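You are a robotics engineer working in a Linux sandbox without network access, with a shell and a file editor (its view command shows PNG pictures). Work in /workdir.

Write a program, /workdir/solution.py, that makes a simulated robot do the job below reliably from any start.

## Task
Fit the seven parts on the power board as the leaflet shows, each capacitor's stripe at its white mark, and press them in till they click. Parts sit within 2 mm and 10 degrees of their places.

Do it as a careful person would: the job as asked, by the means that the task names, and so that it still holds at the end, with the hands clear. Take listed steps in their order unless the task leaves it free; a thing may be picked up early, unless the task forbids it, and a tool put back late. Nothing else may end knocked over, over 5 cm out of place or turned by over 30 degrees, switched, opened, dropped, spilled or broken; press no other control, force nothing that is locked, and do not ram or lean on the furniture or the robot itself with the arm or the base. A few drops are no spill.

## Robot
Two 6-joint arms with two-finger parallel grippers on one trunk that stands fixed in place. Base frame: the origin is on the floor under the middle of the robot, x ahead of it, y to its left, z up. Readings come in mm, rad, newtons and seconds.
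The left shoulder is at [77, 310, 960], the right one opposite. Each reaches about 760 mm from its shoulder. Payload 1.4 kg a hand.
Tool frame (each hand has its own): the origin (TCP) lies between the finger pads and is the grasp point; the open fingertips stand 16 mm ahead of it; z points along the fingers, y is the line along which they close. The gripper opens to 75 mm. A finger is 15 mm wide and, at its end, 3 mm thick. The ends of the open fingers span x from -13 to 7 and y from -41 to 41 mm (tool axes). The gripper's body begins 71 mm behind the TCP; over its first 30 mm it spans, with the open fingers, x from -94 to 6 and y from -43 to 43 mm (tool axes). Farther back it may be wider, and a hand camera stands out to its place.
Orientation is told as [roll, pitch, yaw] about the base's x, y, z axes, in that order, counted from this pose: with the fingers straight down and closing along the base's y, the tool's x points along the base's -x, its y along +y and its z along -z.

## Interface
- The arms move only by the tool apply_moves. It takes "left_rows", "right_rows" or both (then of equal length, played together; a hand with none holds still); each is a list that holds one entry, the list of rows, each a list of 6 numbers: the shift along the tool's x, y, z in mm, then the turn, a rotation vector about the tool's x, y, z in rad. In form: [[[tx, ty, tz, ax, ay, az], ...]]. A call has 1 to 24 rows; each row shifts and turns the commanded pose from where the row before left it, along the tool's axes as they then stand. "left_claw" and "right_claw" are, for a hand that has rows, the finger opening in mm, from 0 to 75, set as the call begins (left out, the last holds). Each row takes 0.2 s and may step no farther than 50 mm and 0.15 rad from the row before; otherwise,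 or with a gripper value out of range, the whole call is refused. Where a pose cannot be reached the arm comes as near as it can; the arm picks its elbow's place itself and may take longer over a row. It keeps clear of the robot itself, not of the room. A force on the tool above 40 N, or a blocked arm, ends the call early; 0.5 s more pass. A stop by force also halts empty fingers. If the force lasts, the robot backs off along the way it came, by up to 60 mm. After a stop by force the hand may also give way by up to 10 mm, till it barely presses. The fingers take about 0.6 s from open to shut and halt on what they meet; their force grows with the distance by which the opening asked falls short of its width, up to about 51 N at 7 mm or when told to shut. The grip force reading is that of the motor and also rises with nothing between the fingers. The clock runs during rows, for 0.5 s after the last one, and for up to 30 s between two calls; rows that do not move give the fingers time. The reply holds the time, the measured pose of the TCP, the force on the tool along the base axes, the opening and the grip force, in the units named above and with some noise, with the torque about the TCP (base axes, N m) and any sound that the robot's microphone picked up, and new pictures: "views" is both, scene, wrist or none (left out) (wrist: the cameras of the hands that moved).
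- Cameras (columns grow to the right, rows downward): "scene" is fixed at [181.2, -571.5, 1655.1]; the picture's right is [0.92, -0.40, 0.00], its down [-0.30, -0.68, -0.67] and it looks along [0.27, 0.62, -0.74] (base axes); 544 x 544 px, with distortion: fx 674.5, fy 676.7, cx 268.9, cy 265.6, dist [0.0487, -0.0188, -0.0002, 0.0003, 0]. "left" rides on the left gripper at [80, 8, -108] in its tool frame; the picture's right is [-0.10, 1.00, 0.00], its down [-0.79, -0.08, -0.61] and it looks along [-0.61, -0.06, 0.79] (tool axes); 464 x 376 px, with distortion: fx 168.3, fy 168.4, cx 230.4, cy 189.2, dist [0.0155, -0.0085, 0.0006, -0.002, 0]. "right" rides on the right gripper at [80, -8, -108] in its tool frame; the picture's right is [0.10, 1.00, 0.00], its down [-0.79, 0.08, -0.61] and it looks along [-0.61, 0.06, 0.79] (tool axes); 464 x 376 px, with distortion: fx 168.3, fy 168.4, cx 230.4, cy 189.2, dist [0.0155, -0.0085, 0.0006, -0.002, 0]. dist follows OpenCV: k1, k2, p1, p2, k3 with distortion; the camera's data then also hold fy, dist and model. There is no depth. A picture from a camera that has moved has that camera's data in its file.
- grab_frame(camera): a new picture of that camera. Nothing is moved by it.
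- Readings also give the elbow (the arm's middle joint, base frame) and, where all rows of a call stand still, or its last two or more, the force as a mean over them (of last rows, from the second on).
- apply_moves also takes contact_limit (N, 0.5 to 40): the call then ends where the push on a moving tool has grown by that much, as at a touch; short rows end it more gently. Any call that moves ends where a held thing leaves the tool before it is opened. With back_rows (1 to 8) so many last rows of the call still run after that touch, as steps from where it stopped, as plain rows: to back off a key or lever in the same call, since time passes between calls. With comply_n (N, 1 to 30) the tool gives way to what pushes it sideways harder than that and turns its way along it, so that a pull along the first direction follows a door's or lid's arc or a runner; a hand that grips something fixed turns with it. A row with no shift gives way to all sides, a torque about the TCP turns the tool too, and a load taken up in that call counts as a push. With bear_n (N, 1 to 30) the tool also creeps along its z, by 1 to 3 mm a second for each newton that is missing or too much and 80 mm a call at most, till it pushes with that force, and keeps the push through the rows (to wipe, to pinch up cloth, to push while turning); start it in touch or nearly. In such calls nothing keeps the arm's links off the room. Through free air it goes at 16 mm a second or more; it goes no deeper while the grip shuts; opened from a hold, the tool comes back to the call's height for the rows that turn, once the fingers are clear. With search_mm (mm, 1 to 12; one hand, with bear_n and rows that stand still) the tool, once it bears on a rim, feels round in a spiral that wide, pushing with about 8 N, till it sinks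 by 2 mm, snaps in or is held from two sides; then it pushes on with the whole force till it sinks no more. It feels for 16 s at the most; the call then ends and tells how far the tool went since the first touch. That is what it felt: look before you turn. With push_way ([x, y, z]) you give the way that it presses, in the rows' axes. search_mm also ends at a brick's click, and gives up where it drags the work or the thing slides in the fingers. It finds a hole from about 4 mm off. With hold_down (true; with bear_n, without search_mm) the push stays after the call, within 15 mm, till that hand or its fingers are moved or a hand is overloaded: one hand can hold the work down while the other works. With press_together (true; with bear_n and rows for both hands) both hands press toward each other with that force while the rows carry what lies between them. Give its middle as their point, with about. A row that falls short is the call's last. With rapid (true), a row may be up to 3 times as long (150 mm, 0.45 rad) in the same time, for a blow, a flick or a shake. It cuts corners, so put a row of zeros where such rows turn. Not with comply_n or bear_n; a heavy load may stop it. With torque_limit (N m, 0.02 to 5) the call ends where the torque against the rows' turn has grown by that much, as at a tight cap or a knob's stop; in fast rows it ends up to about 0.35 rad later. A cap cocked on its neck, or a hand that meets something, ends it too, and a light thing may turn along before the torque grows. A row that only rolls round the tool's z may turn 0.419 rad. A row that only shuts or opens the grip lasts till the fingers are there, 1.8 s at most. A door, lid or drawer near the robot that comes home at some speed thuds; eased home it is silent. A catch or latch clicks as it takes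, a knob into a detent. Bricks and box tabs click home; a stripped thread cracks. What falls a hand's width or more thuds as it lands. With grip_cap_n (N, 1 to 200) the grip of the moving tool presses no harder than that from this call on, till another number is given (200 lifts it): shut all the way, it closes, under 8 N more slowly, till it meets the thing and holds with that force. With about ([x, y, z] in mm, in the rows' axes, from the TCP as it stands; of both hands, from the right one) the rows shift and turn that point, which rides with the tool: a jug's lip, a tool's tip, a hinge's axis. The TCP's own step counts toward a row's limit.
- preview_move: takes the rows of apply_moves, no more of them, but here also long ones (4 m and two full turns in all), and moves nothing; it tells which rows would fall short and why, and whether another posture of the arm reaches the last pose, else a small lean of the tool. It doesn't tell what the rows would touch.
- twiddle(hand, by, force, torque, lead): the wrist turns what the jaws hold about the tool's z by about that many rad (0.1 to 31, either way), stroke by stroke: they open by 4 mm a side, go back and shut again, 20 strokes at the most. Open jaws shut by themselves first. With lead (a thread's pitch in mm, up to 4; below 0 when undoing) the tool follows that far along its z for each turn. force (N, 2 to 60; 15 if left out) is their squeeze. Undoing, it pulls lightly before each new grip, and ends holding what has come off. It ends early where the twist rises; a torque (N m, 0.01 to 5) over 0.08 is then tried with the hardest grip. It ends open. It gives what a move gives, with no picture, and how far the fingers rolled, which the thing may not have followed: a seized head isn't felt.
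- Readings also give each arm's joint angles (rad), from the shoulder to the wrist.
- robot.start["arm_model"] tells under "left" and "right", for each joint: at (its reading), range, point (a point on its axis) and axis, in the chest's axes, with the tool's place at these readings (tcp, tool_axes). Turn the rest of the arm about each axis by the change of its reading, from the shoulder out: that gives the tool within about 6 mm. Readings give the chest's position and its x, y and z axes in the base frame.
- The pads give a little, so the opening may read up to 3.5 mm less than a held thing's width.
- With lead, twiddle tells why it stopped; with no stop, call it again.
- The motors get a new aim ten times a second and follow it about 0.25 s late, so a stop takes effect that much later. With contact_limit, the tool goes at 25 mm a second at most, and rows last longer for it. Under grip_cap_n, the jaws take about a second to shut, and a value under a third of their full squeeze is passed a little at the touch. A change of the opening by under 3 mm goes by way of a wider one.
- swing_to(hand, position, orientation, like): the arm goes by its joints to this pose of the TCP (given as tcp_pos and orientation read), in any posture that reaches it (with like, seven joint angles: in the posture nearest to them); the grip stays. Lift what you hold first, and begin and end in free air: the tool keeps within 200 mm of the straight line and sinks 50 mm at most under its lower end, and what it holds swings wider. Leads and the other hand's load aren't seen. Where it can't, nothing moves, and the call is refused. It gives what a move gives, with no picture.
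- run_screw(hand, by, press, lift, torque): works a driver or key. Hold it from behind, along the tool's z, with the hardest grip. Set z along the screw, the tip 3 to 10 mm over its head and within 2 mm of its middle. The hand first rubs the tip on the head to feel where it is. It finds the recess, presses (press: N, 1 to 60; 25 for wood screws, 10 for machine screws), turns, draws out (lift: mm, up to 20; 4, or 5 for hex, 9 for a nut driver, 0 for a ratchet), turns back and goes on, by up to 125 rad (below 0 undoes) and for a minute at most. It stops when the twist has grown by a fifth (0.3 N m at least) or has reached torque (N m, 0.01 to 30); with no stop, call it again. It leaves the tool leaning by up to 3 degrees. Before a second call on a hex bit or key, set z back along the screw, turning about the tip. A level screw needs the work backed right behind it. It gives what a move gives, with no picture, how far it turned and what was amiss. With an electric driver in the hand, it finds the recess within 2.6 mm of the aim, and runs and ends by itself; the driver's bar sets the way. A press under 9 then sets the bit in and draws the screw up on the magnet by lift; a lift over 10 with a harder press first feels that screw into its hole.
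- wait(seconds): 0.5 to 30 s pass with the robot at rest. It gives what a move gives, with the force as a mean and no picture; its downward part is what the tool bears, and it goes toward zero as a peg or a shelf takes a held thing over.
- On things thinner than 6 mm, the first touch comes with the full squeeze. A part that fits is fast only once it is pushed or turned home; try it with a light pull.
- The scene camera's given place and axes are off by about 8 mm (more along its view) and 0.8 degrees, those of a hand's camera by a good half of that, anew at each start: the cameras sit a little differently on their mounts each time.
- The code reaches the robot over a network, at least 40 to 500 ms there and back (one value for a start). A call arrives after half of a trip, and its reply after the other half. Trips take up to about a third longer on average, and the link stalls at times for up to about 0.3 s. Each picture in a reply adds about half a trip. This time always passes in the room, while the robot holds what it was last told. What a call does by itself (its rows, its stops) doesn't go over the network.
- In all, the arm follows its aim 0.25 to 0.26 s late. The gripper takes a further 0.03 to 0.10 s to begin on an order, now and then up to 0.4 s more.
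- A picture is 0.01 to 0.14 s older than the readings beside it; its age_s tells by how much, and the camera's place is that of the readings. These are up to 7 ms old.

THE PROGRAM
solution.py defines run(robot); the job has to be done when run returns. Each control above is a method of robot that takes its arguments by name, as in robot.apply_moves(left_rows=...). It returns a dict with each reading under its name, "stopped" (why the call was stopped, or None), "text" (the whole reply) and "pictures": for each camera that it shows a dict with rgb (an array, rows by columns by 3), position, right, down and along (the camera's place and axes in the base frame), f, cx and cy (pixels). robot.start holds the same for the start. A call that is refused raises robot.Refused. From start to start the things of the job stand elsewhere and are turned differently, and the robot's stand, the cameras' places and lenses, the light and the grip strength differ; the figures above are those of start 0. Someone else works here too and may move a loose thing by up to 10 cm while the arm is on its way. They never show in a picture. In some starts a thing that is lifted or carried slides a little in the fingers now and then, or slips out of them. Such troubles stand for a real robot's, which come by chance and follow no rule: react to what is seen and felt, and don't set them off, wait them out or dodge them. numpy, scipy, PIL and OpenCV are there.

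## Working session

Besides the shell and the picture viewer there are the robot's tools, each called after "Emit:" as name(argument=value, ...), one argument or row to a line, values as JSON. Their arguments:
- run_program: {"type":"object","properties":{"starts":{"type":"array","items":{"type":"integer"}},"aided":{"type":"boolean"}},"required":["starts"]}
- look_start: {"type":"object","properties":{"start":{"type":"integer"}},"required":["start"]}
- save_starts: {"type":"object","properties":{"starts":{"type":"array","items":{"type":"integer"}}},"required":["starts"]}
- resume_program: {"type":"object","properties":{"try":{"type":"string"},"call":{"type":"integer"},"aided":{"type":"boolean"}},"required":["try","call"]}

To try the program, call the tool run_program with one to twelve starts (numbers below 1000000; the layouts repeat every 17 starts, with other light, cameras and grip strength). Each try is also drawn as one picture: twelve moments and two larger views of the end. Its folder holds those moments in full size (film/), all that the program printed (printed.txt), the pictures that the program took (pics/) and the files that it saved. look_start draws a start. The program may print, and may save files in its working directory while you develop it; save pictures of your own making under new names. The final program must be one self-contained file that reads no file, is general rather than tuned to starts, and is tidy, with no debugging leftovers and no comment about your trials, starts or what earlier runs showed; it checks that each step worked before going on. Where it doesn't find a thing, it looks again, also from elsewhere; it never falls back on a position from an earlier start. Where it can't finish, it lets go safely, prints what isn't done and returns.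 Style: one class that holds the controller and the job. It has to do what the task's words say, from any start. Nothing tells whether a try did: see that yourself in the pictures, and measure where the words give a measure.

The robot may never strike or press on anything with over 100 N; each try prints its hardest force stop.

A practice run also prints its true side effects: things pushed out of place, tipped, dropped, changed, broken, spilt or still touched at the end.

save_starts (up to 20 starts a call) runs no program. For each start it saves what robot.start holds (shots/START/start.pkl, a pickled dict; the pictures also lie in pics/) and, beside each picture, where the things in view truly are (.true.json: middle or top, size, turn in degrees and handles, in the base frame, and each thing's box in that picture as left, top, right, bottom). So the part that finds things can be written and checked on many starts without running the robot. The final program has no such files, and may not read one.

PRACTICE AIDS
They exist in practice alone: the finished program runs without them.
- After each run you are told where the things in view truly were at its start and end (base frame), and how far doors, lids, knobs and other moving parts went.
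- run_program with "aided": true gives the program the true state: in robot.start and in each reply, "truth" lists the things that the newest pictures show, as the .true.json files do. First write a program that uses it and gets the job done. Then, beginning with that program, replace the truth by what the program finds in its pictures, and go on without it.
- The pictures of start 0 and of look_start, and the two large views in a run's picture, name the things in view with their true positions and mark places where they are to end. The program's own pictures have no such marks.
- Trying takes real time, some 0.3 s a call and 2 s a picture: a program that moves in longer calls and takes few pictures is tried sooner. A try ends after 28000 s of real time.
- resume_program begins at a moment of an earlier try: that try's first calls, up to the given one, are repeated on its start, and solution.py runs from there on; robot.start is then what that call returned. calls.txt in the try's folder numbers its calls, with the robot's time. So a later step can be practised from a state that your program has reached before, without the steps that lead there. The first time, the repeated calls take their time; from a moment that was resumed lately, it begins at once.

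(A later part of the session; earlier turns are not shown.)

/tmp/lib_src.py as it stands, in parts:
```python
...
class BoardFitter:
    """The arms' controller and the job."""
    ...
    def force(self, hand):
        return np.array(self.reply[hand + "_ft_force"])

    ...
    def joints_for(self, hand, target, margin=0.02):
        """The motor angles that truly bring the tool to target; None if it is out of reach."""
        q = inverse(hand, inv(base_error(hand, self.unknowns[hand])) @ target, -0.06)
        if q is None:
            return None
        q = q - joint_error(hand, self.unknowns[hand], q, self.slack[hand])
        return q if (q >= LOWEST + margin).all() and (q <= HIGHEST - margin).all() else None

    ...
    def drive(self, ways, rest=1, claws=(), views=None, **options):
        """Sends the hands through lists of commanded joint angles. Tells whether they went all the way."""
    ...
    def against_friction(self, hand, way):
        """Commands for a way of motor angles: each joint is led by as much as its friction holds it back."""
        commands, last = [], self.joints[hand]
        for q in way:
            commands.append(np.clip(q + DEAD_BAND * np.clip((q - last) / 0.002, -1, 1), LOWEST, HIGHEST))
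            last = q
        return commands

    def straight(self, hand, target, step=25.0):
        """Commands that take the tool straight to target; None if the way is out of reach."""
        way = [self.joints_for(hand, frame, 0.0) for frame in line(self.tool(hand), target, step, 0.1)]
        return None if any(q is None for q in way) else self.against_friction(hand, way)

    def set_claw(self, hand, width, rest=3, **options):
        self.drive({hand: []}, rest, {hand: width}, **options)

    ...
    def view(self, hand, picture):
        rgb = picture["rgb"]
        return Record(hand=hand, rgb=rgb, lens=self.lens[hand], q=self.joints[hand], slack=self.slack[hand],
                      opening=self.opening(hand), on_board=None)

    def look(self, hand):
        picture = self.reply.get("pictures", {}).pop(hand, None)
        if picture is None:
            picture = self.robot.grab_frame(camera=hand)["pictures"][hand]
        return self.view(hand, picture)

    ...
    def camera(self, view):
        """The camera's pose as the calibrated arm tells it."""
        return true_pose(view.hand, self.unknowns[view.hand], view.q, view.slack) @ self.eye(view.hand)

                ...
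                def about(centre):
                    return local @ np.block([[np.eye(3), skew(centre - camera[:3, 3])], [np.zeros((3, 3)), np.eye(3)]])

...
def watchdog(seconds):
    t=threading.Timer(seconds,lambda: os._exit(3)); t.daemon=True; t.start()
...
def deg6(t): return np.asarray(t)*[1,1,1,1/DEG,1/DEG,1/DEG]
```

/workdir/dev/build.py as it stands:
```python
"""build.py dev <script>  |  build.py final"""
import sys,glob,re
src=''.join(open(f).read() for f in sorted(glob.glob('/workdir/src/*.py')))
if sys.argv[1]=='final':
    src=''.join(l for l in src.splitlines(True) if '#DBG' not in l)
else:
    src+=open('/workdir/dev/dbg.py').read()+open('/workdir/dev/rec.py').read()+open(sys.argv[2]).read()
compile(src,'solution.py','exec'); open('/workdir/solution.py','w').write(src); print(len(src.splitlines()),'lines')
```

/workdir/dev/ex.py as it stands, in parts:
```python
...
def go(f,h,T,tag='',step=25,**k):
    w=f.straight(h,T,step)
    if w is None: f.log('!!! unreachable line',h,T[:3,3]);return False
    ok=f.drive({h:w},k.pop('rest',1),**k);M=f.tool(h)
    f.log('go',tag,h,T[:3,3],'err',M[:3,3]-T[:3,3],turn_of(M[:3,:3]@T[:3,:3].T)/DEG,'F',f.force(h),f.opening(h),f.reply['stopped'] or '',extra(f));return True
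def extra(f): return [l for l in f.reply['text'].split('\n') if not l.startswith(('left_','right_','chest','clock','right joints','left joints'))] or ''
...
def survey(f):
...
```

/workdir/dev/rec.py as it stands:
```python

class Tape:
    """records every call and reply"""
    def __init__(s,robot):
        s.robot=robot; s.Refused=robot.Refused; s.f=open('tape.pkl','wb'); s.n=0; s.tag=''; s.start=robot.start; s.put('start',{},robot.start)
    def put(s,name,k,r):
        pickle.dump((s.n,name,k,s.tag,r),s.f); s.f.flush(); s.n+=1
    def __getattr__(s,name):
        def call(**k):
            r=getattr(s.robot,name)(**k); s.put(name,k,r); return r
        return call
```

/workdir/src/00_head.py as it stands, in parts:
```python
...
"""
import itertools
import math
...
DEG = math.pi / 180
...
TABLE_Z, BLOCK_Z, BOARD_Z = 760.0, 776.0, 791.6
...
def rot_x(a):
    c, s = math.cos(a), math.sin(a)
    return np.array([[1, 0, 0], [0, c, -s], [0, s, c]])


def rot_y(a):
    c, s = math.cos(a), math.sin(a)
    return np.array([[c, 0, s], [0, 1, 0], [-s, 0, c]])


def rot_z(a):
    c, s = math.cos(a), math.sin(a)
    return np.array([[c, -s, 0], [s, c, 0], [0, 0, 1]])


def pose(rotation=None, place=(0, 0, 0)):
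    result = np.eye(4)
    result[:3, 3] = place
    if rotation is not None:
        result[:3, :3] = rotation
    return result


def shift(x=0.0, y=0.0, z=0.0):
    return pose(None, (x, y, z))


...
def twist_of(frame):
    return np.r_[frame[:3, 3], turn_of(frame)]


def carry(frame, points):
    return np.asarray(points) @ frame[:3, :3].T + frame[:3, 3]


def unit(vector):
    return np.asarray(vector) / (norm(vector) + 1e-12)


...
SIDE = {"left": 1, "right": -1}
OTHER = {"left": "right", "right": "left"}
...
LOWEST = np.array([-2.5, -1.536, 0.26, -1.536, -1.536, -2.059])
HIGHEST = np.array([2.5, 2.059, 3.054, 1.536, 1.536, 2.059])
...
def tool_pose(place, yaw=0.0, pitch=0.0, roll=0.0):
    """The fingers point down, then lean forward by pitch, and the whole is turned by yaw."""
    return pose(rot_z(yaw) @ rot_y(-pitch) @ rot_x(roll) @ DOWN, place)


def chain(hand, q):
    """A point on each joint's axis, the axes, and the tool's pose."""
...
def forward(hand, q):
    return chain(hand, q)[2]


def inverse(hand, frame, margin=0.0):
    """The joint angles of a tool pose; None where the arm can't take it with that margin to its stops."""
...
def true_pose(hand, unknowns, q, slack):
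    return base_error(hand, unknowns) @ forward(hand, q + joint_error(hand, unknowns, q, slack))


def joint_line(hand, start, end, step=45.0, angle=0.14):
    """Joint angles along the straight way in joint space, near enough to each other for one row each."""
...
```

```bash
cd /workdir; cat > src/20_hand.py <<'E'
# ---------------------------------------------------------------- the hand's shape, in its tool frame

TIP_Z, FLAT_X, PALM_Z = 15.5, 6.5, -62.0
FINGER_Z = np.array([PALM_Z, -52, -40, -30, -19, -9, 0, 6, 11, TIP_Z])
FINGER_BACK = np.array([-97, -82, -61, -49, -38, -28.5, -20, -14.5, -10, -5.5])
FINGER_THICK = np.array([23.5, 23.5, 19, 15, 10.5, 7, 4.7, 3.7, 3.2, 2.8])


def box_distance(points, half):
    beyond = abs(points) - half
    return norm(np.maximum(beyond, 0), axis=-1) + np.minimum(beyond.max(-1), 0)


def box_points(half, spacing):
    """Points on the faces of a box about the origin."""
    grid = np.array(list(itertools.product(*(np.linspace(-h, h, math.ceil(2 * h / spacing) + 1) for h in half))))
    return grid[box_distance(grid, np.array(half)) > -1e-6]


def hand_boxes(hand, opening):
    """Middles and half sizes of the palm, the motor, the camera's stalk and the camera."""
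    side = SIDE[hand]
    return (np.array([(-45, 0, -82), (-44, 0, -150), (28, 4 * side, -118), (81, 8 * side, -114)], float),
            np.array([(52, max(46, opening / 2 + 24), 20), (29, 29, 50), (45, 9, 7), (15, 12, 15)], float))


def finger_distance(points, opening):
    x, y, z = points[..., 0], abs(points[..., 1]) - opening / 2, points[..., 2]
    along = np.maximum(z - TIP_Z, PALM_Z - z)
    flat, back = x - FLAT_X, (np.interp(z, FINGER_Z, FINGER_BACK) - x) * 0.72
    across = np.maximum(-y, (y - np.interp(z, FINGER_Z, FINGER_THICK)) * 0.95)
    beyond = np.stack([np.maximum(along, back), flat, across], -1)
    return norm(np.maximum(beyond, 0), axis=-1) + np.minimum(beyond.max(-1), 0)


def hand_distance(points, hand, opening):
    middles, halves = hand_boxes(hand, opening)
    return np.minimum(finger_distance(points, opening), box_distance(points[..., None, :] - middles, halves).min(-1))


def finger_points(opening):
    x = FLAT_X + (FINGER_BACK - FLAT_X) * np.array([0, 0.33, 0.67, 1])[:, None, None]
    y = (opening / 2 + FINGER_THICK * np.array([0, 1, 0, 1])[:, None]) * np.array([1, 1, -1, -1])[:, None]
    return np.stack(np.broadcast_arrays(x, y, FINGER_Z), -1).reshape(-1, 3)


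@functools.lru_cache(None)
def hand_points(hand, opening):
    boxes = [middle + box_points(half, 36) for middle, half in zip(*hand_boxes(hand, opening))]
    return np.vstack([finger_points(opening)] + boxes)


def arm_balls(hand, q):
    """Middles and radii of balls that cover the arm from its shoulder to its wrist."""
    _, shoulder, elbow, knuckle, wrist, _ = chain(hand, q)[0]
    middles = np.vstack([np.linspace(shoulder, elbow, 5), np.linspace(elbow, knuckle, 6)[1:],
                         (knuckle + wrist) / 2, wrist])
    return middles, np.array([55, 50, 50, 50, 62, 58, 52, 48, 46, 48, 48, 44.0])


E
sed -i 's/^import itertools/import functools\nimport itertools/' src/00_head.py
cat > src/60_plan.py <<'E'
    # ------------------------------------------------------------ keeping clear

    def stance(self, hand, q=None, opening=None, load=None):
        """The room that an arm takes up, with the part that it holds (load: the part and its pose in the hand)."""
        q = self.joints[hand] if q is None else q
        opening = round(self.claw_width(hand) if opening is None else opening)
        tool = true_pose(hand, self.unknowns[hand], q, self.slack[hand])
        load = self.held[hand] if load is None else load
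        balls, radii = arm_balls(hand, q)
        return Record(hand=hand, tool=tool, back=inv(tool), opening=opening, balls=balls, radii=radii,
                      points=carry(tool, hand_points(hand, opening)),
                      load=carry(tool @ load.grip, load.part.kind.points) if load else np.zeros((0, 3)))

    def claw_width(self, hand):
        return self.opening(hand) if self.held[hand] else self.claw[hand]

    def room_gap(self, stance, skip=(), with_load=True):
        """Distance of an arm from the table, the fixtures and the parts that lie about."""
        points = np.vstack([stance.points, stance.load]) if with_load else stance.points
        radii = np.r_[np.zeros(len(points)), stance.radii]
        points = np.vstack([points, stance.balls])
        gap = (points[:, 2] - radii).min() - TABLE_Z
        for box in self.fixtures.values():
            gap = min(gap, (box_distance(carry(box.back, points), box.half) - radii).min())
        for part in self.parts:
            if part.pose is None or any(part is other for other in skip):
                continue
            if norm(part.pose[:3, 3] - stance.tool[:3, 3]) < 220:
                local = carry(stance.back @ part.pose, part.kind.points)
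                gap = min(gap, hand_distance(local, stance.hand, stance.opening).min())
                if with_load and len(stance.load):
                    gap = min(gap, part_distance(part.kind, carry(inv(part.pose), stance.load)).min())
        return gap

    @staticmethod
    def arms_gap(a, b, with_load=True):
        """Distance between the two arms."""
        gap = (norm(a.balls[:, None] - b.balls, axis=2) - a.radii[:, None] - b.radii).min()
        for one, two in ((a, b), (b, a)):
            points = np.vstack([one.points, one.load]) if with_load else one.points
            radii = np.r_[np.zeros(len(points)), one.radii]
            local = carry(two.back, np.vstack([points, one.balls]))
            near = norm(local - (-20, 0, -80), axis=1) < 260
            if near.any():
                gap = min(gap, (hand_distance(local[near], two.hand, two.opening) - radii[near]).min())
        return gap

    def gap(self, hand, q, other=None):
        stance = self.stance(hand, q)
        return min(self.room_gap(stance), self.arms_gap(stance, other or self.stance(OTHER[hand])))

    def route(self, hand, goal):
        """A way of motor angles to goal that keeps clear of everything; None if none is found."""
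        other, start = self.stance(OTHER[hand]), self.joints[hand]
        ends = [(forward(hand, q)[:3, 3], min(self.gap(hand, q, other), 25.0) - 3) for q in (start, goal)]

        def clear(a, b):
            for q in joint_line(hand, a, b, 20.0, 0.12):
                place = forward(hand, q)[:3, 3]
                if self.gap(hand, q, other) < min([22.0] + [gap + 0.15 * norm(place - end) for end, gap in ends]):
                    return False
            return True

        def eased(q, height, back):
            frame = forward(hand, q)
            return inverse(hand, shift(z=height) @ frame @ shift(z=-back))

        def ways():
            yield []
            for height, back in ((40, 20), (0, 70), (100, 30)):
                first, last = eased(start, height, back), eased(goal, height, back)
                for via in ([first], [last], [first, last], [first, self.rest_joints[hand], last]):
                    yield [q for q in via if q is not None]
            chance = np.random.default_rng(0)
            for _ in range(60):
                middle = start + (goal - start) * chance.uniform(0.2, 0.8) + chance.normal(0, 0.35, 6) - (0, 0.2, 0, 0, 0, 0)
                yield [np.clip(middle, LOWEST + 0.05, HIGHEST - 0.05)]

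        for via in ways():
            stops = [start] + via + [goal]
            if all(clear(a, b) for a, b in zip(stops, stops[1:])):
                return [q for a, b in zip(stops, stops[1:]) for q in joint_line(hand, a, b, 36.0, 0.12)]
        return None

    def travel(self, hand, goal, rest=2, **options):
        """Takes an arm to the motor angles goal by a clear way."""
        way = self.route(hand, goal)
        if way is None:
            raise RuntimeError(f"no clear way for the {hand} arm")
        if not self.drive({hand: self.against_friction(hand, way)}, rest, **options):
            raise RuntimeError(f"the {hand} arm was stopped on its way")

    def park(self, hand):
        if abs(self.joints[hand] - self.rest_joints[hand]).max() > 0.1:
            self.travel(hand, self.rest_joints[hand], 0)

    # ------------------------------------------------------------ choosing where to look from

    def sight_gap(self, start, end, stances, reach):
        """How near hands come to the line of sight, from the camera to within reach of its end."""
        length = norm(end - start)
        points = start + unit(end - start) * np.arange(30, max(length - reach, 31), 4)[:, None]
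        return min(hand_distance(carry(s.back, points), s.hand, s.opening).min() for s in stances)

    def viewpoint(self, hand, target, cost, distances, elevations, reach=10.0, margin=15.0):
        """Motor angles for a free view of target. cost rates the camera's place; None if there is no view."""
        eye, other, options = self.eye(hand), self.stance(OTHER[hand]), []
        for distance, elevation, bearing in itertools.product(distances, elevations, np.arange(-150, 151, 15) * DEG):
            along = rot_z(bearing) @ rot_y(elevation * DEG) @ (1, 0, 0)
            place = target - distance * along
            rating = cost(place)
            if rating is not None:
                options.append((rating, place, bearing, elevation))
        best = (math.inf, None)
        for rating, place, bearing, elevation in sorted(options, key=lambda option: option[0]):
            if rating >= best[0]:
                break
            for high, wide, spin in itertools.product((22, 34, 12), (0, -25, 25), (0, -45, 45, -90, 90)):
                penalty = abs(high - 22) / 100 + abs(wide) / 150 + abs(spin) / 400
                aim = tool_pose(place, bearing, (90 - elevation) * DEG)[:3, :3] @ rot_z(spin * DEG)
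                rotation = aim @ rot_y((37.6 - high) * DEG) @ rot_x(wide * DEG)
                if rating + penalty >= best[0]:
                    continue
                q = self.joints_for(hand, pose(rotation, place - rotation @ eye[:3, 3]), 0.06)
                if q is None:
                    continue
                total = rating + penalty + 0.08 * abs(q - self.joints[hand]).max()
                if total >= best[0]:
                    continue
                stance = self.stance(hand, q)
                if (self.sight_gap(place, target, [stance], 0) > 6 and self.sight_gap(place, target, [other], reach) > 2
                        and min(self.room_gap(stance), self.arms_gap(stance, other)) > margin):
                    best = (total, q)
        return best[1]

E
cat > src/30_parts.py <<'E'
def part_distance(kind, points):
    return box_distance(points - kind.middle, kind.half)


def fixture(frame, half):
    return Record(pose=frame, back=inv(frame), half=np.array(half, float))


E
cat > src/80_job.py <<'E'
    def prepare_job(self):
        self.finger_marks = {hand: [] for hand in SIDE}
        self.held = {hand: None for hand in SIDE}
        self.parts = []
        self.fixtures = {}
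        self.rest_joints = {hand: inverse(hand, tool_pose((270, 300 * side, 960), 0, 15 * DEG)) for hand, side in SIDE.items()}

E
cat > dev/p4.py <<'E'
exec(open('/workdir/dev/ex.py').read())
SEAT={'barrel jack':(52.4,-28,11),'ring choke':(-43,-26,24),'small capacitor':(44,29,21),'transformer':(0,20,25),'heat sink':(3,-26.3,27),'large capacitor':(-44,20,31)}
PLAN={8:['transformer'],25:['barrel jack'],42:['small capacitor'],59:['ring choke'],76:['large capacitor'],4:['heat sink']}
def run(robot):
    watchdog(900)
    st=int(os.getcwd().split('start')[-1]);t=Tape(robot);f=BoardFitter(t);truth=robot.start['truth']
    survey(f)
    f.fixtures['holder']=fixture(f.board@shift(z=-16),(84,59,16))
    f.fixtures['leaflet']=fixture(pose(rot_y(20*DEG),(f.board[0,3]+110,0,TABLE_Z))@shift(100,0,100),(100,220,200))
    f.fixtures['floor']=fixture(shift(400,0,TABLE_Z),(400,500,50))
    for name in PLAN[st]:
        p=[x for x in truth if x['name']==name and x['tilt']==0][0];H=SEAT[name][2]
        h='left' if p['centre'][1]>0 else 'right';o=OTHER[h];s=SIDE[h]
        yaw=p['yaw']+{'large capacitor':90,'small capacitor':-90}.get(name,0)
        P=pose(rot_z(yaw*DEG),(*p['centre'][:2],BLOCK_Z));f.log(p)
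        deep=min(9,H-3)
        G=tool_pose((0,0,H-deep),90*DEG,15*DEG)@shift(0,0,-15.5)
        go(f,h,shift(z=70)@P@G,claws={h:45});t.tag='pre';go(f,h,shift(z=25)@P@G,views='wrist');go(f,h,P@G,views='wrist',step=10);go(f,h,P@G)
        t.tag='grip';f.set_claw(h,0,6,views='wrist');f.log('grip',f.opening(h),f.reply[h+'_gripper_force'],f.force(h))
        hold=inv(f.tool(h))@P;hold[1,3]=0
        half=np.array(p['size'])/2;mid=np.array([0,0,half[2]-5])
        f.held[h]=Record(grip=hold,part=Record(kind=Record(points=box_points(half,8)+mid)))
        t.tag='lift'
        for z in (3,8,15,60): go(f,h,shift(z=z)@P@G,views='wrist' if z==60 else None)
        t.tag='show';c=np.array([350,30*s,940.]);shown=[]
        for yw,pt,sp,want in [(-50,30,0,(1,0,0)),(-50,30,0,(-1,0,0)),(-50,30,0,(0,1,0)),(-50,30,0,(0,-1,0)),(-60,80,0,(0,0,-1)),(-60,80,0,(.6,.6,-.5)),(-60,80,0,(-.6,-.6,-.5)),(-50,30,0,(.5,.6,.7)),(-50,30,0,(-.5,.6,.7))]:
            best=None
            for sp in (0,90,-90):
                T=tool_pose((0,0,0),yw*s*DEG,pt*DEG)@pose(rot_z(sp*s*DEG));T[:3,3]=c-(T@hold@shift(z=H/2))[:3,3]
                w=(T@hold)[:3,:3]@unit(want);k=w@unit((-.5,-s,-.2))
                if f.joints_for(h,T) is not None and (best is None or k>best[0]): best=(k,T,w)
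            _,T,w=best
            try:
                if f.route(h,f.joints_for(h,T)) is None or f.gap(h,f.joints_for(h,T))<15: f.park(o)
                f.travel(h,f.joints_for(h,T));t0=time.time()
                q=f.viewpoint(o,c,lambda x:(None if unit(x-c)@w<.75 else 4*(1-unit(x-c)@w)+norm(x-c)/100),(55,70,90),range(-45,61,15),reach=18)
                if q is None: f.log('!!! noview',want);continue
                f.log('view',time.time()-t0,(inv(T@hold)@forward(o,q)@f.eye(o))[:3,3],f.gap(o,q))
                f.travel(o,q)
            except RuntimeError as e: f.log('!!!',e);continue
            f.drive({h:[],o:[]},1,views='wrist');shown.append(1)
            pickle.dump((f.look(h),f.look(o),f.tool(h),f.tool(o),hold,{k:f.eye(k) for k in SIDE}),open(f'show{len(shown)}.pkl','wb'))
        f.park(o)
        u,v,_=SEAT[name];S=f.board@shift(u,v,0);t.tag='insert'
        f.travel(h,f.joints_for(h,shift(z=70)@S@inv(hold)));go(f,h,shift(z=12)@S@inv(hold),views='wrist')
        def where(): return deg6(twist_of(inv(S)@f.tool(h)@hold))
        pts=sorted([(a,b) for a in range(-3,4) for b in range(-3,4) if abs(a)+abs(b)<=4],key=lambda x:-math.hypot(*x))
        for a,b in pts:
            X=S@shift(a,b,0)
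            go(f,h,shift(z=16)@X@inv(hold),rest=0)
            q=f.straight(h,shift(z=-5)@X@inv(hold),5);f.drive({h:q},1);w=where()
            f.log('TOUCH',a,b,w,f.force(h),f.opening(h),extra(f))
            if w[2]<2.0: break
        t.tag='press';f.drive({h:[]},1,views='wrist');X=shift(*(S[:3,:3]@[*where()[:2],0]))@S
        for z in (-10,-18,-26,-34,-42,-50):
            f.drive({h:f.straight(h,shift(z=z)@X@inv(hold),60)[-1:]},1);f.log('PRESS',z,where(),f.force(h),f.opening(h),extra(f))
            if f.heard: break
        f.drive({h:[]},1,views='wrist')
        for z in (-10,0,6,14):
            f.drive({h:f.straight(h,shift(z=z)@X@inv(hold),60)[-1:]},1);f.log('PULL',z,where(),f.force(h),f.opening(h),extra(f))
        go(f,h,X@inv(hold));f.set_claw(h,40,4);go(f,h,shift(z=60)@X@inv(hold),views='wrist')
    pickle.dump((f.unknowns,f.board),open('cal.pkl','wb'))
E
python3 dev/build.py dev dev/p4.py; time timeout 450 python3 dev/fake.py 8 42 4; grep -h view /tmp/f/start8/out.txt
```

```text
828 lines
8 84 calls []
42 84 calls []
4 84 calls []
29 view 0.57 [68.12  7.62 13.91] 16.88
33 view 1.14 [-65.89  22.23  24.55] 15.22
38 view 0.38 [-6.68 51.31 26.23] 23.62
43 view 0.05 [ -0.24 -54.26  18.17] 28.96
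47 view 0.12 [ -0.56   2.79 -39.54] 15.30
51 view 0.14 [ 35.81  32.31 -14.62] 17.98
54 view 0.07 [-21.77 -38.3  -13.97] 15.40
58 view 2.84 [37.37 55.84 38.1 ] 15.72
62 view 1.52 [-9.8  34.92 53.81] 15.56
real	0m40.532s
user	0m39.620s
sys	0m0.624s
```

Emit:
run_program(
  starts=[8,25,42,59,76,4],
  aided=true,
)

```text
start 8: the program ran to its end; ended at 216 s after 78 calls; force stops 0; side effects: none; picture: runs/009_start8/film.png
truly, at the start (base frame, mm): barrel jack middle [465.0, -184.0, 779.0], turned -67.0 degrees; ring choke middle [386.0, 153.0, 786.0], turned -90.0 degrees; small capacitor middle [341.0, -245.0, 782.0], turned 113.0 degrees; small capacitor middle [370.0, -223.0, 785.0], turned 23.0 degrees; transformer middle [441.0, 153.0, 786.0], turned -90.0 degrees; heat sink middle [501.0, 143.0, 783.0], turned -117.0 degrees; large capacitor middle [416.0, -204.0, 790.0], turned -157.0 degrees; right parts block middle [398.0, -211.0, 768.0], turned -67.0 degrees; left parts block middle [441.0, 153.0, 768.0], turned -90.0 degrees
truly, at the end (base frame, mm): barrel jack middle [465.0, -184.0, 779.0], turned -67.0 degrees; ring choke middle [386.0, 155.0, 786.0], turned -90.0 degrees; small capacitor middle [341.0, -245.0, 782.0], turned 113.0 degrees; small capacitor middle [370.0, -223.0, 785.0], turned 23.0 degrees; transformer middle [447.0, 2.0, 805.0], turned -91.0 degrees; heat sink middle [501.0, 145.0, 783.0], turned -117.0 degrees; large capacitor middle [416.0, -204.0, 790.0], turned -157.0 degrees; left parts block middle [441.0, 155.0, 768.0], turned -90.0 degrees; power board leaflet middle [668.0, 2.0, 893.0], turned -94.0 degrees; right parts block middle [398.0, -211.0, 768.0], turned -67.0 degrees

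start 25: the program ran to its end; ended at 236 s after 82 calls; force stops 0; side effects: none; picture: runs/009_start25/film.png
truly, at the start (base frame, mm): barrel jack middle [466.0, -183.0, 779.0], turned -67.0 degrees; ring choke middle [386.0, 153.0, 786.0], turned -90.0 degrees; small capacitor middle [342.0, -244.0, 782.0], turned 113.0 degrees; small capacitor middle [370.0, -223.0, 785.0], turned 23.0 degrees; transformer middle [441.0, 153.0, 786.0], turned -90.0 degrees; heat sink middle [501.0, 143.0, 783.0], turned -117.0 degrees; large capacitor middle [417.0, -204.0, 790.0], turned -157.0 degrees; right parts block middle [398.0, -211.0, 768.0], turned -67.0 degrees; left parts block middle [441.0, 153.0, 768.0], turned -90.0 degrees
truly, at the end (base frame, mm): barrel jack middle [408.0, -47.0, 797.0], turned -87.0 degrees; ring choke middle [386.0, 153.0, 786.0], turned -90.0 degrees; small capacitor middle [342.0, -244.0, 783.0], turned 114.0 degrees; small capacitor middle [370.0, -222.0, 785.0], turned 24.0 degrees; transformer middle [441.0, 153.0, 786.0], turned -90.0 degrees; heat sink middle [501.0, 143.0, 783.0], turned -117.0 degrees; large capacitor middle [416.0, -202.0, 790.0], turned -157.0 degrees; right parts block middle [397.0, -210.0, 768.0], turned -66.0 degrees; left parts block middle [441.0, 153.0, 768.0], turned -90.0 degrees; power board leaflet middle [668.0, 2.0, 893.0], turned -94.0 degrees

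start 42: the program ran to its end; ended at 229 s after 85 calls; force stops 0; side effects: none; picture: runs/009_start42/film.png
truly, at the start (base frame, mm): barrel jack middle [465.0, -184.0, 779.0], turned -67.0 degrees; ring choke middle [386.0, 153.0, 786.0], turned -90.0 degrees; small capacitor middle [341.0, -245.0, 782.0], turned 113.0 degrees; small capacitor middle [370.0, -223.0, 785.0], turned 23.0 degrees; transformer middle [441.0, 153.0, 786.0], turned -90.0 degrees; heat sink middle [501.0, 143.0, 783.0], turned -117.0 degrees; large capacitor middle [416.0, -204.0, 790.0], turned -157.0 degrees; right parts block middle [398.0, -211.0, 768.0], turned -67.0 degrees; left parts block middle [441.0, 153.0, 768.0], turned -90.0 degrees
truly, at the end (base frame, mm): barrel jack middle [465.0, -184.0, 779.0], turned -68.0 degrees; ring choke middle [386.0, 153.0, 786.0], turned -90.0 degrees; small capacitor middle [341.0, -244.0, 783.0], turned 113.0 degrees; small capacitor middle [464.0, -46.0, 796.0], turned 88.0 degrees; transformer middle [441.0, 153.0, 786.0], turned -90.0 degrees; heat sink middle [501.0, 143.0, 783.0], turned -117.0 degrees; large capacitor middle [416.0, -203.0, 790.0], turned -158.0 degrees; right parts block middle [398.0, -211.0, 768.0], turned -68.0 degrees; power board leaflet middle [668.0, 2.0, 893.0], turned -94.0 degrees; left parts block middle [441.0, 153.0, 768.0], turned -90.0 degrees

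start 59: the program ran to its end; ended at 234 s after 79 calls; force stops 0; side effects: none; picture: runs/009_start59/film.png
truly, at the start (base frame, mm): barrel jack middle [466.0, -183.0, 779.0], turned -67.0 degrees; ring choke middle [386.0, 153.0, 786.0], turned -90.0 degrees; small capacitor middle [342.0, -244.0, 782.0], turned 113.0 degrees; small capacitor middle [370.0, -223.0, 785.0], turned 23.0 degrees; transformer middle [441.0, 153.0, 786.0], turned -90.0 degrees; heat sink middle [501.0, 143.0, 783.0], turned -117.0 degrees; large capacitor middle [417.0, -204.0, 790.0], turned -157.0 degrees; left parts block middle [441.0, 153.0, 768.0], turned -90.0 degrees; right parts block middle [398.0, -211.0, 768.0], turned -67.0 degrees
truly, at the end (base frame, mm): barrel jack middle [466.0, -183.0, 779.0], turned -67.0 degrees; ring choke middle [353.0, 133.0, 790.0], turned -81.0 degrees; small capacitor middle [342.0, -244.0, 782.0], turned 113.0 degrees; small capacitor middle [370.0, -223.0, 785.0], turned 23.0 degrees; transformer middle [411.0, 185.0, 773.0], turned 105.0 degrees; heat sink middle [558.0, 129.0, 767.0], turned 136.0 degrees; large capacitor middle [417.0, -204.0, 790.0], turned -157.0 degrees; left parts block middle [408.0, 125.0, 771.0], turned -95.0 degrees; right parts block middle [398.0, -211.0, 768.0], turned -67.0 degrees; power board leaflet middle [668.0, 2.0, 893.0], turned -94.0 degrees

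start 76: the program ran to its end; ended at 307 s after 155 calls; force stops 0; side effects: none; picture: runs/009_start76/film.png
truly, at the start (base frame, mm): barrel jack middle [465.0, -184.0, 779.0], turned -67.0 degrees; ring choke middle [386.0, 153.0, 786.0], turned -90.0 degrees; small capacitor middle [341.0, -245.0, 782.0], turned 113.0 degrees; small capacitor middle [370.0, -223.0, 785.0], turned 23.0 degrees; transformer middle [441.0, 153.0, 786.0], turned -90.0 degrees; heat sink middle [501.0, 143.0, 783.0], turned -117.0 degrees; large capacitor middle [416.0, -204.0, 790.0], turned -157.0 degrees; right parts block middle [398.0, -211.0, 768.0], turned -67.0 degrees; left parts block middle [441.0, 153.0, 768.0], turned -90.0 degrees; power board leaflet middle [668.0, 2.0, 893.0], turned -94.0 degrees
truly, at the end (base frame, mm): barrel jack middle [465.0, -183.0, 779.0], turned -67.0 degrees; ring choke middle [386.0, 153.0, 786.0], turned -90.0 degrees; transformer middle [441.0, 153.0, 786.0], turned -90.0 degrees; heat sink middle [501.0, 143.0, 783.0], turned -117.0 degrees; large capacitor middle [420.0, 39.0, 801.0], turned 86.0 degrees; left parts block middle [441.0, 153.0, 768.0], turned -90.0 degrees; power board leaflet middle [668.0, 2.0, 893.0], turned -94.0 degrees; right parts block middle [398.0, -211.0, 768.0], turned -67.0 degrees

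start 4: the program ran to its end; ended at 211 s after 80 calls; force stops 0; side effects: none; picture: runs/009_start4/film.png
truly, at the start (base frame, mm): barrel jack middle [606.0, -194.0, 784.0], turned -172.0 degrees; ring choke middle [280.0, 240.0, 782.0], turned -24.0 degrees; small capacitor middle [470.0, -231.0, 785.0], turned -72.0 degrees; small capacitor middle [513.0, -217.0, 785.0], turned 18.0 degrees; transformer middle [335.0, 216.0, 786.0], turned -115.0 degrees; heat sink middle [389.0, 191.0, 788.0], turned -115.0 degrees; large capacitor middle [560.0, -201.0, 790.0], turned -162.0 degrees; left parts block middle [335.0, 216.0, 768.0], turned -115.0 degrees; right parts block middle [541.0, -208.0, 768.0], turned -72.0 degrees; power board leaflet middle [613.0, 110.0, 893.0], turned -76.0 degrees
truly, at the end (base frame, mm): barrel jack middle [606.0, -194.0, 784.0], turned -172.0 degrees; ring choke middle [280.0, 240.0, 782.0], turned -24.0 degrees; small capacitor middle [470.0, -231.0, 785.0], turned -72.0 degrees; small capacitor middle [513.0, -217.0, 785.0], turned 18.0 degrees; transformer middle [335.0, 216.0, 786.0], turned -115.0 degrees; heat sink middle [405.0, 2.0, 797.0], turned -90.0 degrees; large capacitor middle [560.0, -201.0, 790.0], turned -162.0 degrees; power board leaflet middle [613.0, 110.0, 893.0], turned -76.0 degrees; left parts block middle [335.0, 216.0, 768.0], turned -115.0 degrees; right parts block middle [541.0, -208.0, 768.0], turned -72.0 degrees
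```

```bash
cd /workdir; for s in 8 25 42 4; do echo == $s; grep -v -e sight -e ' view ' runs/009_start$s/out.txt | grep -e TOUCH -e PRESS -e PULL -e grip -e '!!!' -e '^[0-9]* left' -e '^[0-9]* right'| cut -c1-200; done; echo; grep -e ' go ' -e grip runs/009_start59/out.txt | head -12 | cut -c1-200;  grep -e TOUCH -e PRESS -e PULL -e grip runs/009_start76/out.txt | cut -c1-120 | tail -28
```

```text
== 8
66 left [-1.02 -0.17 -0.24 -0.32  0.05  0.92] [-0.23  0.65 -0.28  0.31 -0.48 -0.07] [-2.24  1.07  0.59 -0.38  0.4   0.29] [424.96  -6.59 791.6 ]
66 right [-0.74  0.29 -0.74  2.8   0.2   2.31] [ 0.23 -0.65 -2.9  -0.38 -0.72 -0.05] [ 3.59 -0.3  -8.66 -0.21  0.52 -0.23] [424.96  -6.59 791.6 ]
76 grip 29.00 57.80 [ 0.9 -1.3 -0.1]
97 !!! no clear way for the right arm
198 TOUCH -3 -1 [-3.47 -3.05  1.22 -0.45  0.28 -0.07] [-0.3  0.   5.8] 29.00 
200 PRESS -10 [-3.54 -3.44  1.08 -0.17  0.06 -0.  ] [-0.2  0.1  8.6] 29.00 
201 PRESS -18 [-3.31 -3.17  0.9  -0.01 -0.01 -0.12] [-0.5 -0.5 11. ] 29.00 
203 PRESS -26 [-2.7  -3.26  0.29  0.04 -0.01 -0.14] [-0.7  0.3 14.3] 29.00 
204 PRESS -34 [-2.66 -2.95  0.04  0.44 -0.29 -0.05] [-1.8  0.8 15.7] 28.70 
205 PRESS -42 [-2.38 -2.38 -0.24  0.56 -0.4  -0.24] [-1.8  1.  18.6] 28.70 
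206 PRESS -50 [-2.23 -1.93 -1.09  0.95 -0.64 -0.28] [-3.8  2.3 21.1] 28.70 
208 PULL -10 [-1.78 -1.69  1.26  0.62 -0.5  -0.32] [-1.6  2.4  1.2] 28.70 
210 PULL 0 [-3.39 -3.44  3.4   0.05 -0.01 -0.33] [-1.9  1.2 -1. ] 28.70 
211 PULL 6 [-3.8  -3.86  7.27 -0.18  0.21 -0.28] [-0.8  1.1 -0.3] 28.70 
212 PULL 14 [-4.81 -5.16 12.16 -0.49  0.47 -0.31] [ 0.1  0.6 -1.9] 28.70 
== 25
65 left [-0.87 -0.16 -0.32 -0.37 -0.05  0.33] [-0.23 -0.48  0.33  0.42 -0.44 -0.06] [-0.66  0.56 -3.02 -0.06 -0.   -0.05] [425.88  -6.6  791.6 ]
65 right [-0.92  0.19 -0.37  2.45  0.14  2.27] [ 0.23  0.48 -1.72 -0.28 -0.73 -0.07] [ 2.34  3.35  8.94 -0.47  0.06 -0.55] [425.88  -6.6  791.6 ]
74 grip 21.40 57.90 [ 1.2 -0.7  2.6]
218 TOUCH -3 -1 [-3.52 -0.88  1.16 -0.21 -0.03  0.19] [-0.1 -0.1  7.2] 21.40 
220 PRESS -10 [-3.81 -0.46  0.84 -0.1  -0.02  0.12] [-0.8 -0.1  9.1] 21.40 
221 PRESS -18 [-4.51 -0.13  0.41  0.02  0.08  0.07] [-1.  -0.7 11.3] 21.40 
222 PRESS -26 [-4.83  0.32 -0.42  0.14  0.19  0.18] [-2.5 -2.2 15.7] 21.40 
224 PRESS -34 [-5.47  1.1  -1.08  0.44  0.43  0.1 ] [-1.4 -2.7 19.4] 21.40 
225 PRESS -42 [-6.11  1.38 -1.31  0.61  0.48  0.11] [-3.  -2.9 23.2] 21.40 
226 PRESS -50 [-6.67  2.03 -1.94  0.73  0.59  0.23] [-4.5 -4.3 25.9] 21.40 
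228 PULL -10 [-6.68  2.74  0.82  0.96  0.69  0.38] [-0.8  0.   7.8] 21.40 
229 PULL 0 [-2.69 -0.5   1.84 -0.13 -0.12  0.13] [-2.3 -0.8  1.4] 21.40 
230 PULL 6 [-2.79 -0.83  3.79 -0.1  -0.11 -0.09] [ 1.4  0.8 -1.6] 21.40 
231 PULL 14 [-2.35 -1.7  11.73 -0.34 -0.27 -0.06] [-0.5  0.1 -1.3] 21.40 
== 42
61 left [-0.94 -0.07 -0.3  -0.4   0.11  0.35] [-0.23 -0.02  0.63  0.3  -0.46 -0.07] [ 1.03  1.19  6.16 -0.24  0.35  0.11] [425.92  -6.51 791.6 ]
61 right [-0.86  0.28 -0.71  2.63  0.04  2.01] [ 0.23  0.02 -2.16 -0.33 -0.52 -0.06] [-4.31 -0.17  4.16 -0.22  0.36  0.04] [425.92  -6.51 791.6 ]
69 grip 11.40 57.50 [ 0.  -0.7  0.2]
214 TOUCH -3 -1 [-1.07 -2.17  1.23 -0.18 -0.17  0.13] [ 0.1 -1.1  4.4] 11.30 
216 PRESS -10 [-1.53 -1.95  0.86  0.19  0.17  0.1 ] [ 1.1 -0.1  8.3] 11.30 
217 PRESS -18 [-1.81 -1.3   0.33  0.42  0.28  0.11] [ 0.2  1.  11.4] 11.30 
218 PRESS -26 [-2.31 -0.66 -0.2   0.54  0.39  0.13] [-1.2 -0.3 13.5] 11.30 
219 PRESS -34 [-2.62  0.01 -1.04  0.83  0.54  0.08] [-1.2 -1.  15.7] 11.30 
220 PRESS -42 [-3.17  0.84 -1.39  1.06  0.69  0.08] [-1.9 -2.4 18.7] 11.30 
221 PRESS -50 [-3.89  1.45 -2.06  1.48  0.99  0.05] [-3.9 -3.1 21. ] 11.30 
222 PULL -10 [-3.06  0.61  1.04  0.94  0.54  0.15] [-0.1 -0.4  3.3] 11.30 
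223 PULL 0 [ 0.05 -3.71  2.42 -0.06 -0.18  0.02] [-1.2 -1.2  0.1] 11.30 
224 PULL 6 [-0.31 -3.97  7.05 -0.35 -0.12  0.11] [ 0.  -0.5 -0.7] 11.30 
225 PULL 14 [ 0.35 -4.71 12.86 -0.77 -0.47 -0.03] [-0.1  0.  -0.6] 11.30 
== 4
60 left [ 1.72  0.37 -0.08  3.64 -2.12 -0.99] [ 0.37  1.06 -2.24  0.27 -0.76  0.12] [-0.7   1.05  4.77  0.02 -0.11  0.45] [418.95   7.63 791.6 ]
60 right [ 1.11 -0.46  0.31  0.36 -0.26 -2.96] [-0.37 -1.06  0.53 -0.06 -0.34  0.08] [-1.67  2.8  -3.05  0.15 -0.24  0.62] [418.95   7.63 791.6 ]
69 grip 22.70 54.60 [-0.5  0.8  0.9]
195 TOUCH -3 -1 [-4.68 -1.6   0.99  0.12 -0.25  0.09] [-0.4  1.4  5.2] 22.70 
197 PRESS -10 [-4.67 -1.21  0.61  0.23 -0.25  0.15] [-0.3  0.2  9.1] 22.70 
198 PRESS -18 [-4.35 -0.93  0.24  0.46 -0.48 -0.11] [-0.4 -0.3 12.2] 22.70 
199 PRESS -26 [-4.3  -0.65 -0.58  0.57 -0.53 -0.04] [-0.7  1.1 15.9] 22.70 
200 PRESS -34 [-3.26 -0.94 -1.07  0.77 -0.85 -0.39] [-1.7  2.1 16.6] 22.70 
201 PRESS -42 [-3.56 -0.37 -1.87  0.85 -0.7  -0.3 ] [-1.7  2.8 18.8] 22.70 
202 PRESS -50 [-2.78 -0.41 -2.29  0.83 -0.9  -0.47] [-2.4  2.7 21.7] 22.70 
204 PULL -10 [-3.49  0.01  0.74  0.45 -0.38 -0.17] [-3.7  2.4  4.3] 22.70 
205 PULL 0 [-3.94 -0.08  1.63  0.34 -0.41 -0.12] [-1.5  0.7  0.6] 22.70 
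206 PULL 6 [-7.56 -3.19  5.53 -0.38  0.48  0.08] [ 0.8 -0.1 -0.4] 22.70 
207 PULL 14 [-6.74 -3.11 11.93 -0.44  0.36  0.04] [ 0.3 -0.2  0.1] 22.70 

73 go  left [381.99 153.   875.97] err [ 0.97  0.21 -0.97] [0.1  0.07 0.03] F [-1.5  0.7 -1.1] 45.00  
74 go  left [381.99 153.   830.97] err [-0.67 -1.31 -0.58] [ 0.04  0.11 -0.15] F [ 0.  -0.1  0.8] 45.00  
76 go  left [381.99 153.   805.97] err [-1.28 -1.04 -1.82] [ 0.    0.19 -0.25] F [-0.5  0.   0.6] 45.00  
78 go  left [381.99 153.   805.97] err [-0.16 -0.74  0.66] [ 0.1   0.31 -0.1 ] F [ 1.5 -0.6 -0.8] 45.00  
80 grip 19.90 57.80 [-1.1 -0.5  0.9]
82 go  left [381.99 153.   808.97] err [ 1.5  -1.53 -1.32] [-0.26 -0.2   0.1 ] F [ 0.  -1.6 -0.3] 19.80  
83 go  left [381.99 153.   813.97] err [-0.97  0.95 -4.32] [0.46 0.37 0.08] F [ 1.1  0.6 -1.7] 19.80  
84 go  left [381.99 153.   820.97] err [-1.09  1.28 -4.74] [0.57 0.38 0.09] F [ 0.3  0.6 -2.1] 19.80  
86 go  left [381.99 153.   865.97] err [-5.78  2.54 -6.97] [0.9  1.56 0.01] F [ 0.  -0.6 -3. ] 19.40  
211 go  left [397.06  36.65 834.97] err [-6.45  4.09 -8.45] [1.3  1.01 0.18] F [-1.2  0.6  0.7] 0.00  
212 go  left [396.11  39.67 838.97] err [-5.66  0.89 -8.63] [1.11 0.9  0.16] F [ 1.3 -1.  -0.7] 0.00  
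230 go  left [389.04  46.07 822.97] err [-5.94  5.14 -9.12] [1.06 0.89 0.26] F [-0.7  0.4  0.5] 0.00  
250 TOUCH -1 2 [ 1.35 -0.5   2.36 -0.35 -0.34 -0.  ] [0.2 1.  7.2] 20.50 
252 TOUCH 1 -2 [ 4.23 -4.58  2.4  -0.44 -0.31 -0.14] [0.3 0.  8. ] 20.50 
255 TOUCH 1 2 [ 2.37 -1.56  2.21 -0.22 -0.23 -0.11] [-1.6 -1.5  3.4] 20.50 
257 TOUCH 2 -1 [ 4.16 -3.54  2.19 -0.35 -0.34  0.11] [0.4 0.7 7.1] 20.50 
259 TOUCH 2 1 [ 4.22 -2.01  2.22 -0.47 -0.44  0.02] [0.9 0.5 6.6] 20.50 
262 TOUCH -2 0 [ 0.84 -2.24  2.18 -0.31 -0.19  0.09] [-0.9 -1.   7.4] 20.50 
264 TOUCH 0 -2 [ 2.56 -3.76  2.25 -0.51 -0.41 -0.07] [ 0.2 -0.1  7.9] 20.50 
267 TOUCH 0 2 [ 1.52  0.05  2.39 -0.33 -0.24 -0.13] [0.8 1.1 6.8] 20.50 
269 TOUCH 2 0 [ 5.16 -3.49  2.67 -0.66 -0.65  0.2 ] [1.1 1.5 7.5] 20.50 
271 TOUCH -1 -1 [ 1.84 -2.54  2.35 -0.51 -0.41 -0.1 ] [1.7 0.8 8. ] 20.50 
274 TOUCH -1 1 [0.13 0.51 2.38 0.3  0.23 0.12] [0.4 0.7 6.6] 20.50 
276 TOUCH 1 -1 [ 4.79 -4.63  2.25 -0.65 -0.6   0.1 ] [1.8 0.7 8.6] 20.50 
278 TOUCH 1 1 [ 3.89 -1.78  2.34 -0.34 -0.33  0.01] [1.  1.  6.9] 20.50 
281 TOUCH -1 0 [ 1.85 -1.3   2.07 -0.4  -0.36 -0.22] [0.7 0.1 7.2] 20.50 
283 TOUCH 0 -1 [ 2.54 -2.3   2.35 -0.21 -0.14 -0.11] [0.9 1.1 7.5] 20.50 
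286 TOUCH 0 1 [ 1.31 -0.14  2.4  -0.05 -0.08  0.19] [0.2 0.2 6.1] 20.50 
288 TOUCH 1 0 [ 2.3  -1.32  2.32 -0.11 -0.14  0.05] [1.9 1.2 8.2] 20.50 
291 TOUCH 0 0 [ 5.   -4.59  2.42 -0.76 -0.71 -0.08] [-0.2 -0.2  3.9] 20.50 
293 PRESS -10 [ 5.01 -4.23  2.71  0.49  0.38 -0.07] [ 0.7 -0.1  4.1] 20.50 
294 PRESS -18 [ 4.96 -4.52  1.33  0.5   0.47 -0.07] [-0.3  0.2 11. ] 20.50 
295 PRESS -26 [ 4.76 -4.29  0.81  0.62  0.57 -0.1 ] [-0.1  0.1 14. ] 20.50 
296 PRESS -34 [ 4.39 -4.11  0.67  0.81  0.78 -0.04] [-1.1 -0.7 15.1] 20.50 
297 PRESS -42 [ 4.18 -3.92  0.15  0.92  0.83 -0.01] [-1.7 -1.5 16.5] 20.50 
298 PRESS -50 [ 3.45 -3.86 -0.79  1.15  1.    0.14] [-2.4 -1.  20.2] 20.50 
300 PULL -10 [ 3.78 -3.88  2.23  0.86  0.75  0.16] [-2.  -1.5  4.8] 20.50 
301 PULL 0 [ 5.83 -6.22  2.86  0.21  0.23  0.22] [-1.9 -2.5 -0.1] 20.50 
302 PULL 6 [ 6.8  -6.34  7.11 -0.03  0.03  0.15] [-2.5 -2.4 -0.5] 20.50 
303 PULL 14 [ 7.07 -6.85 10.33 -0.33 -0.29  0.04] [-1.9 -1.4 -0.5] 20.50 
```

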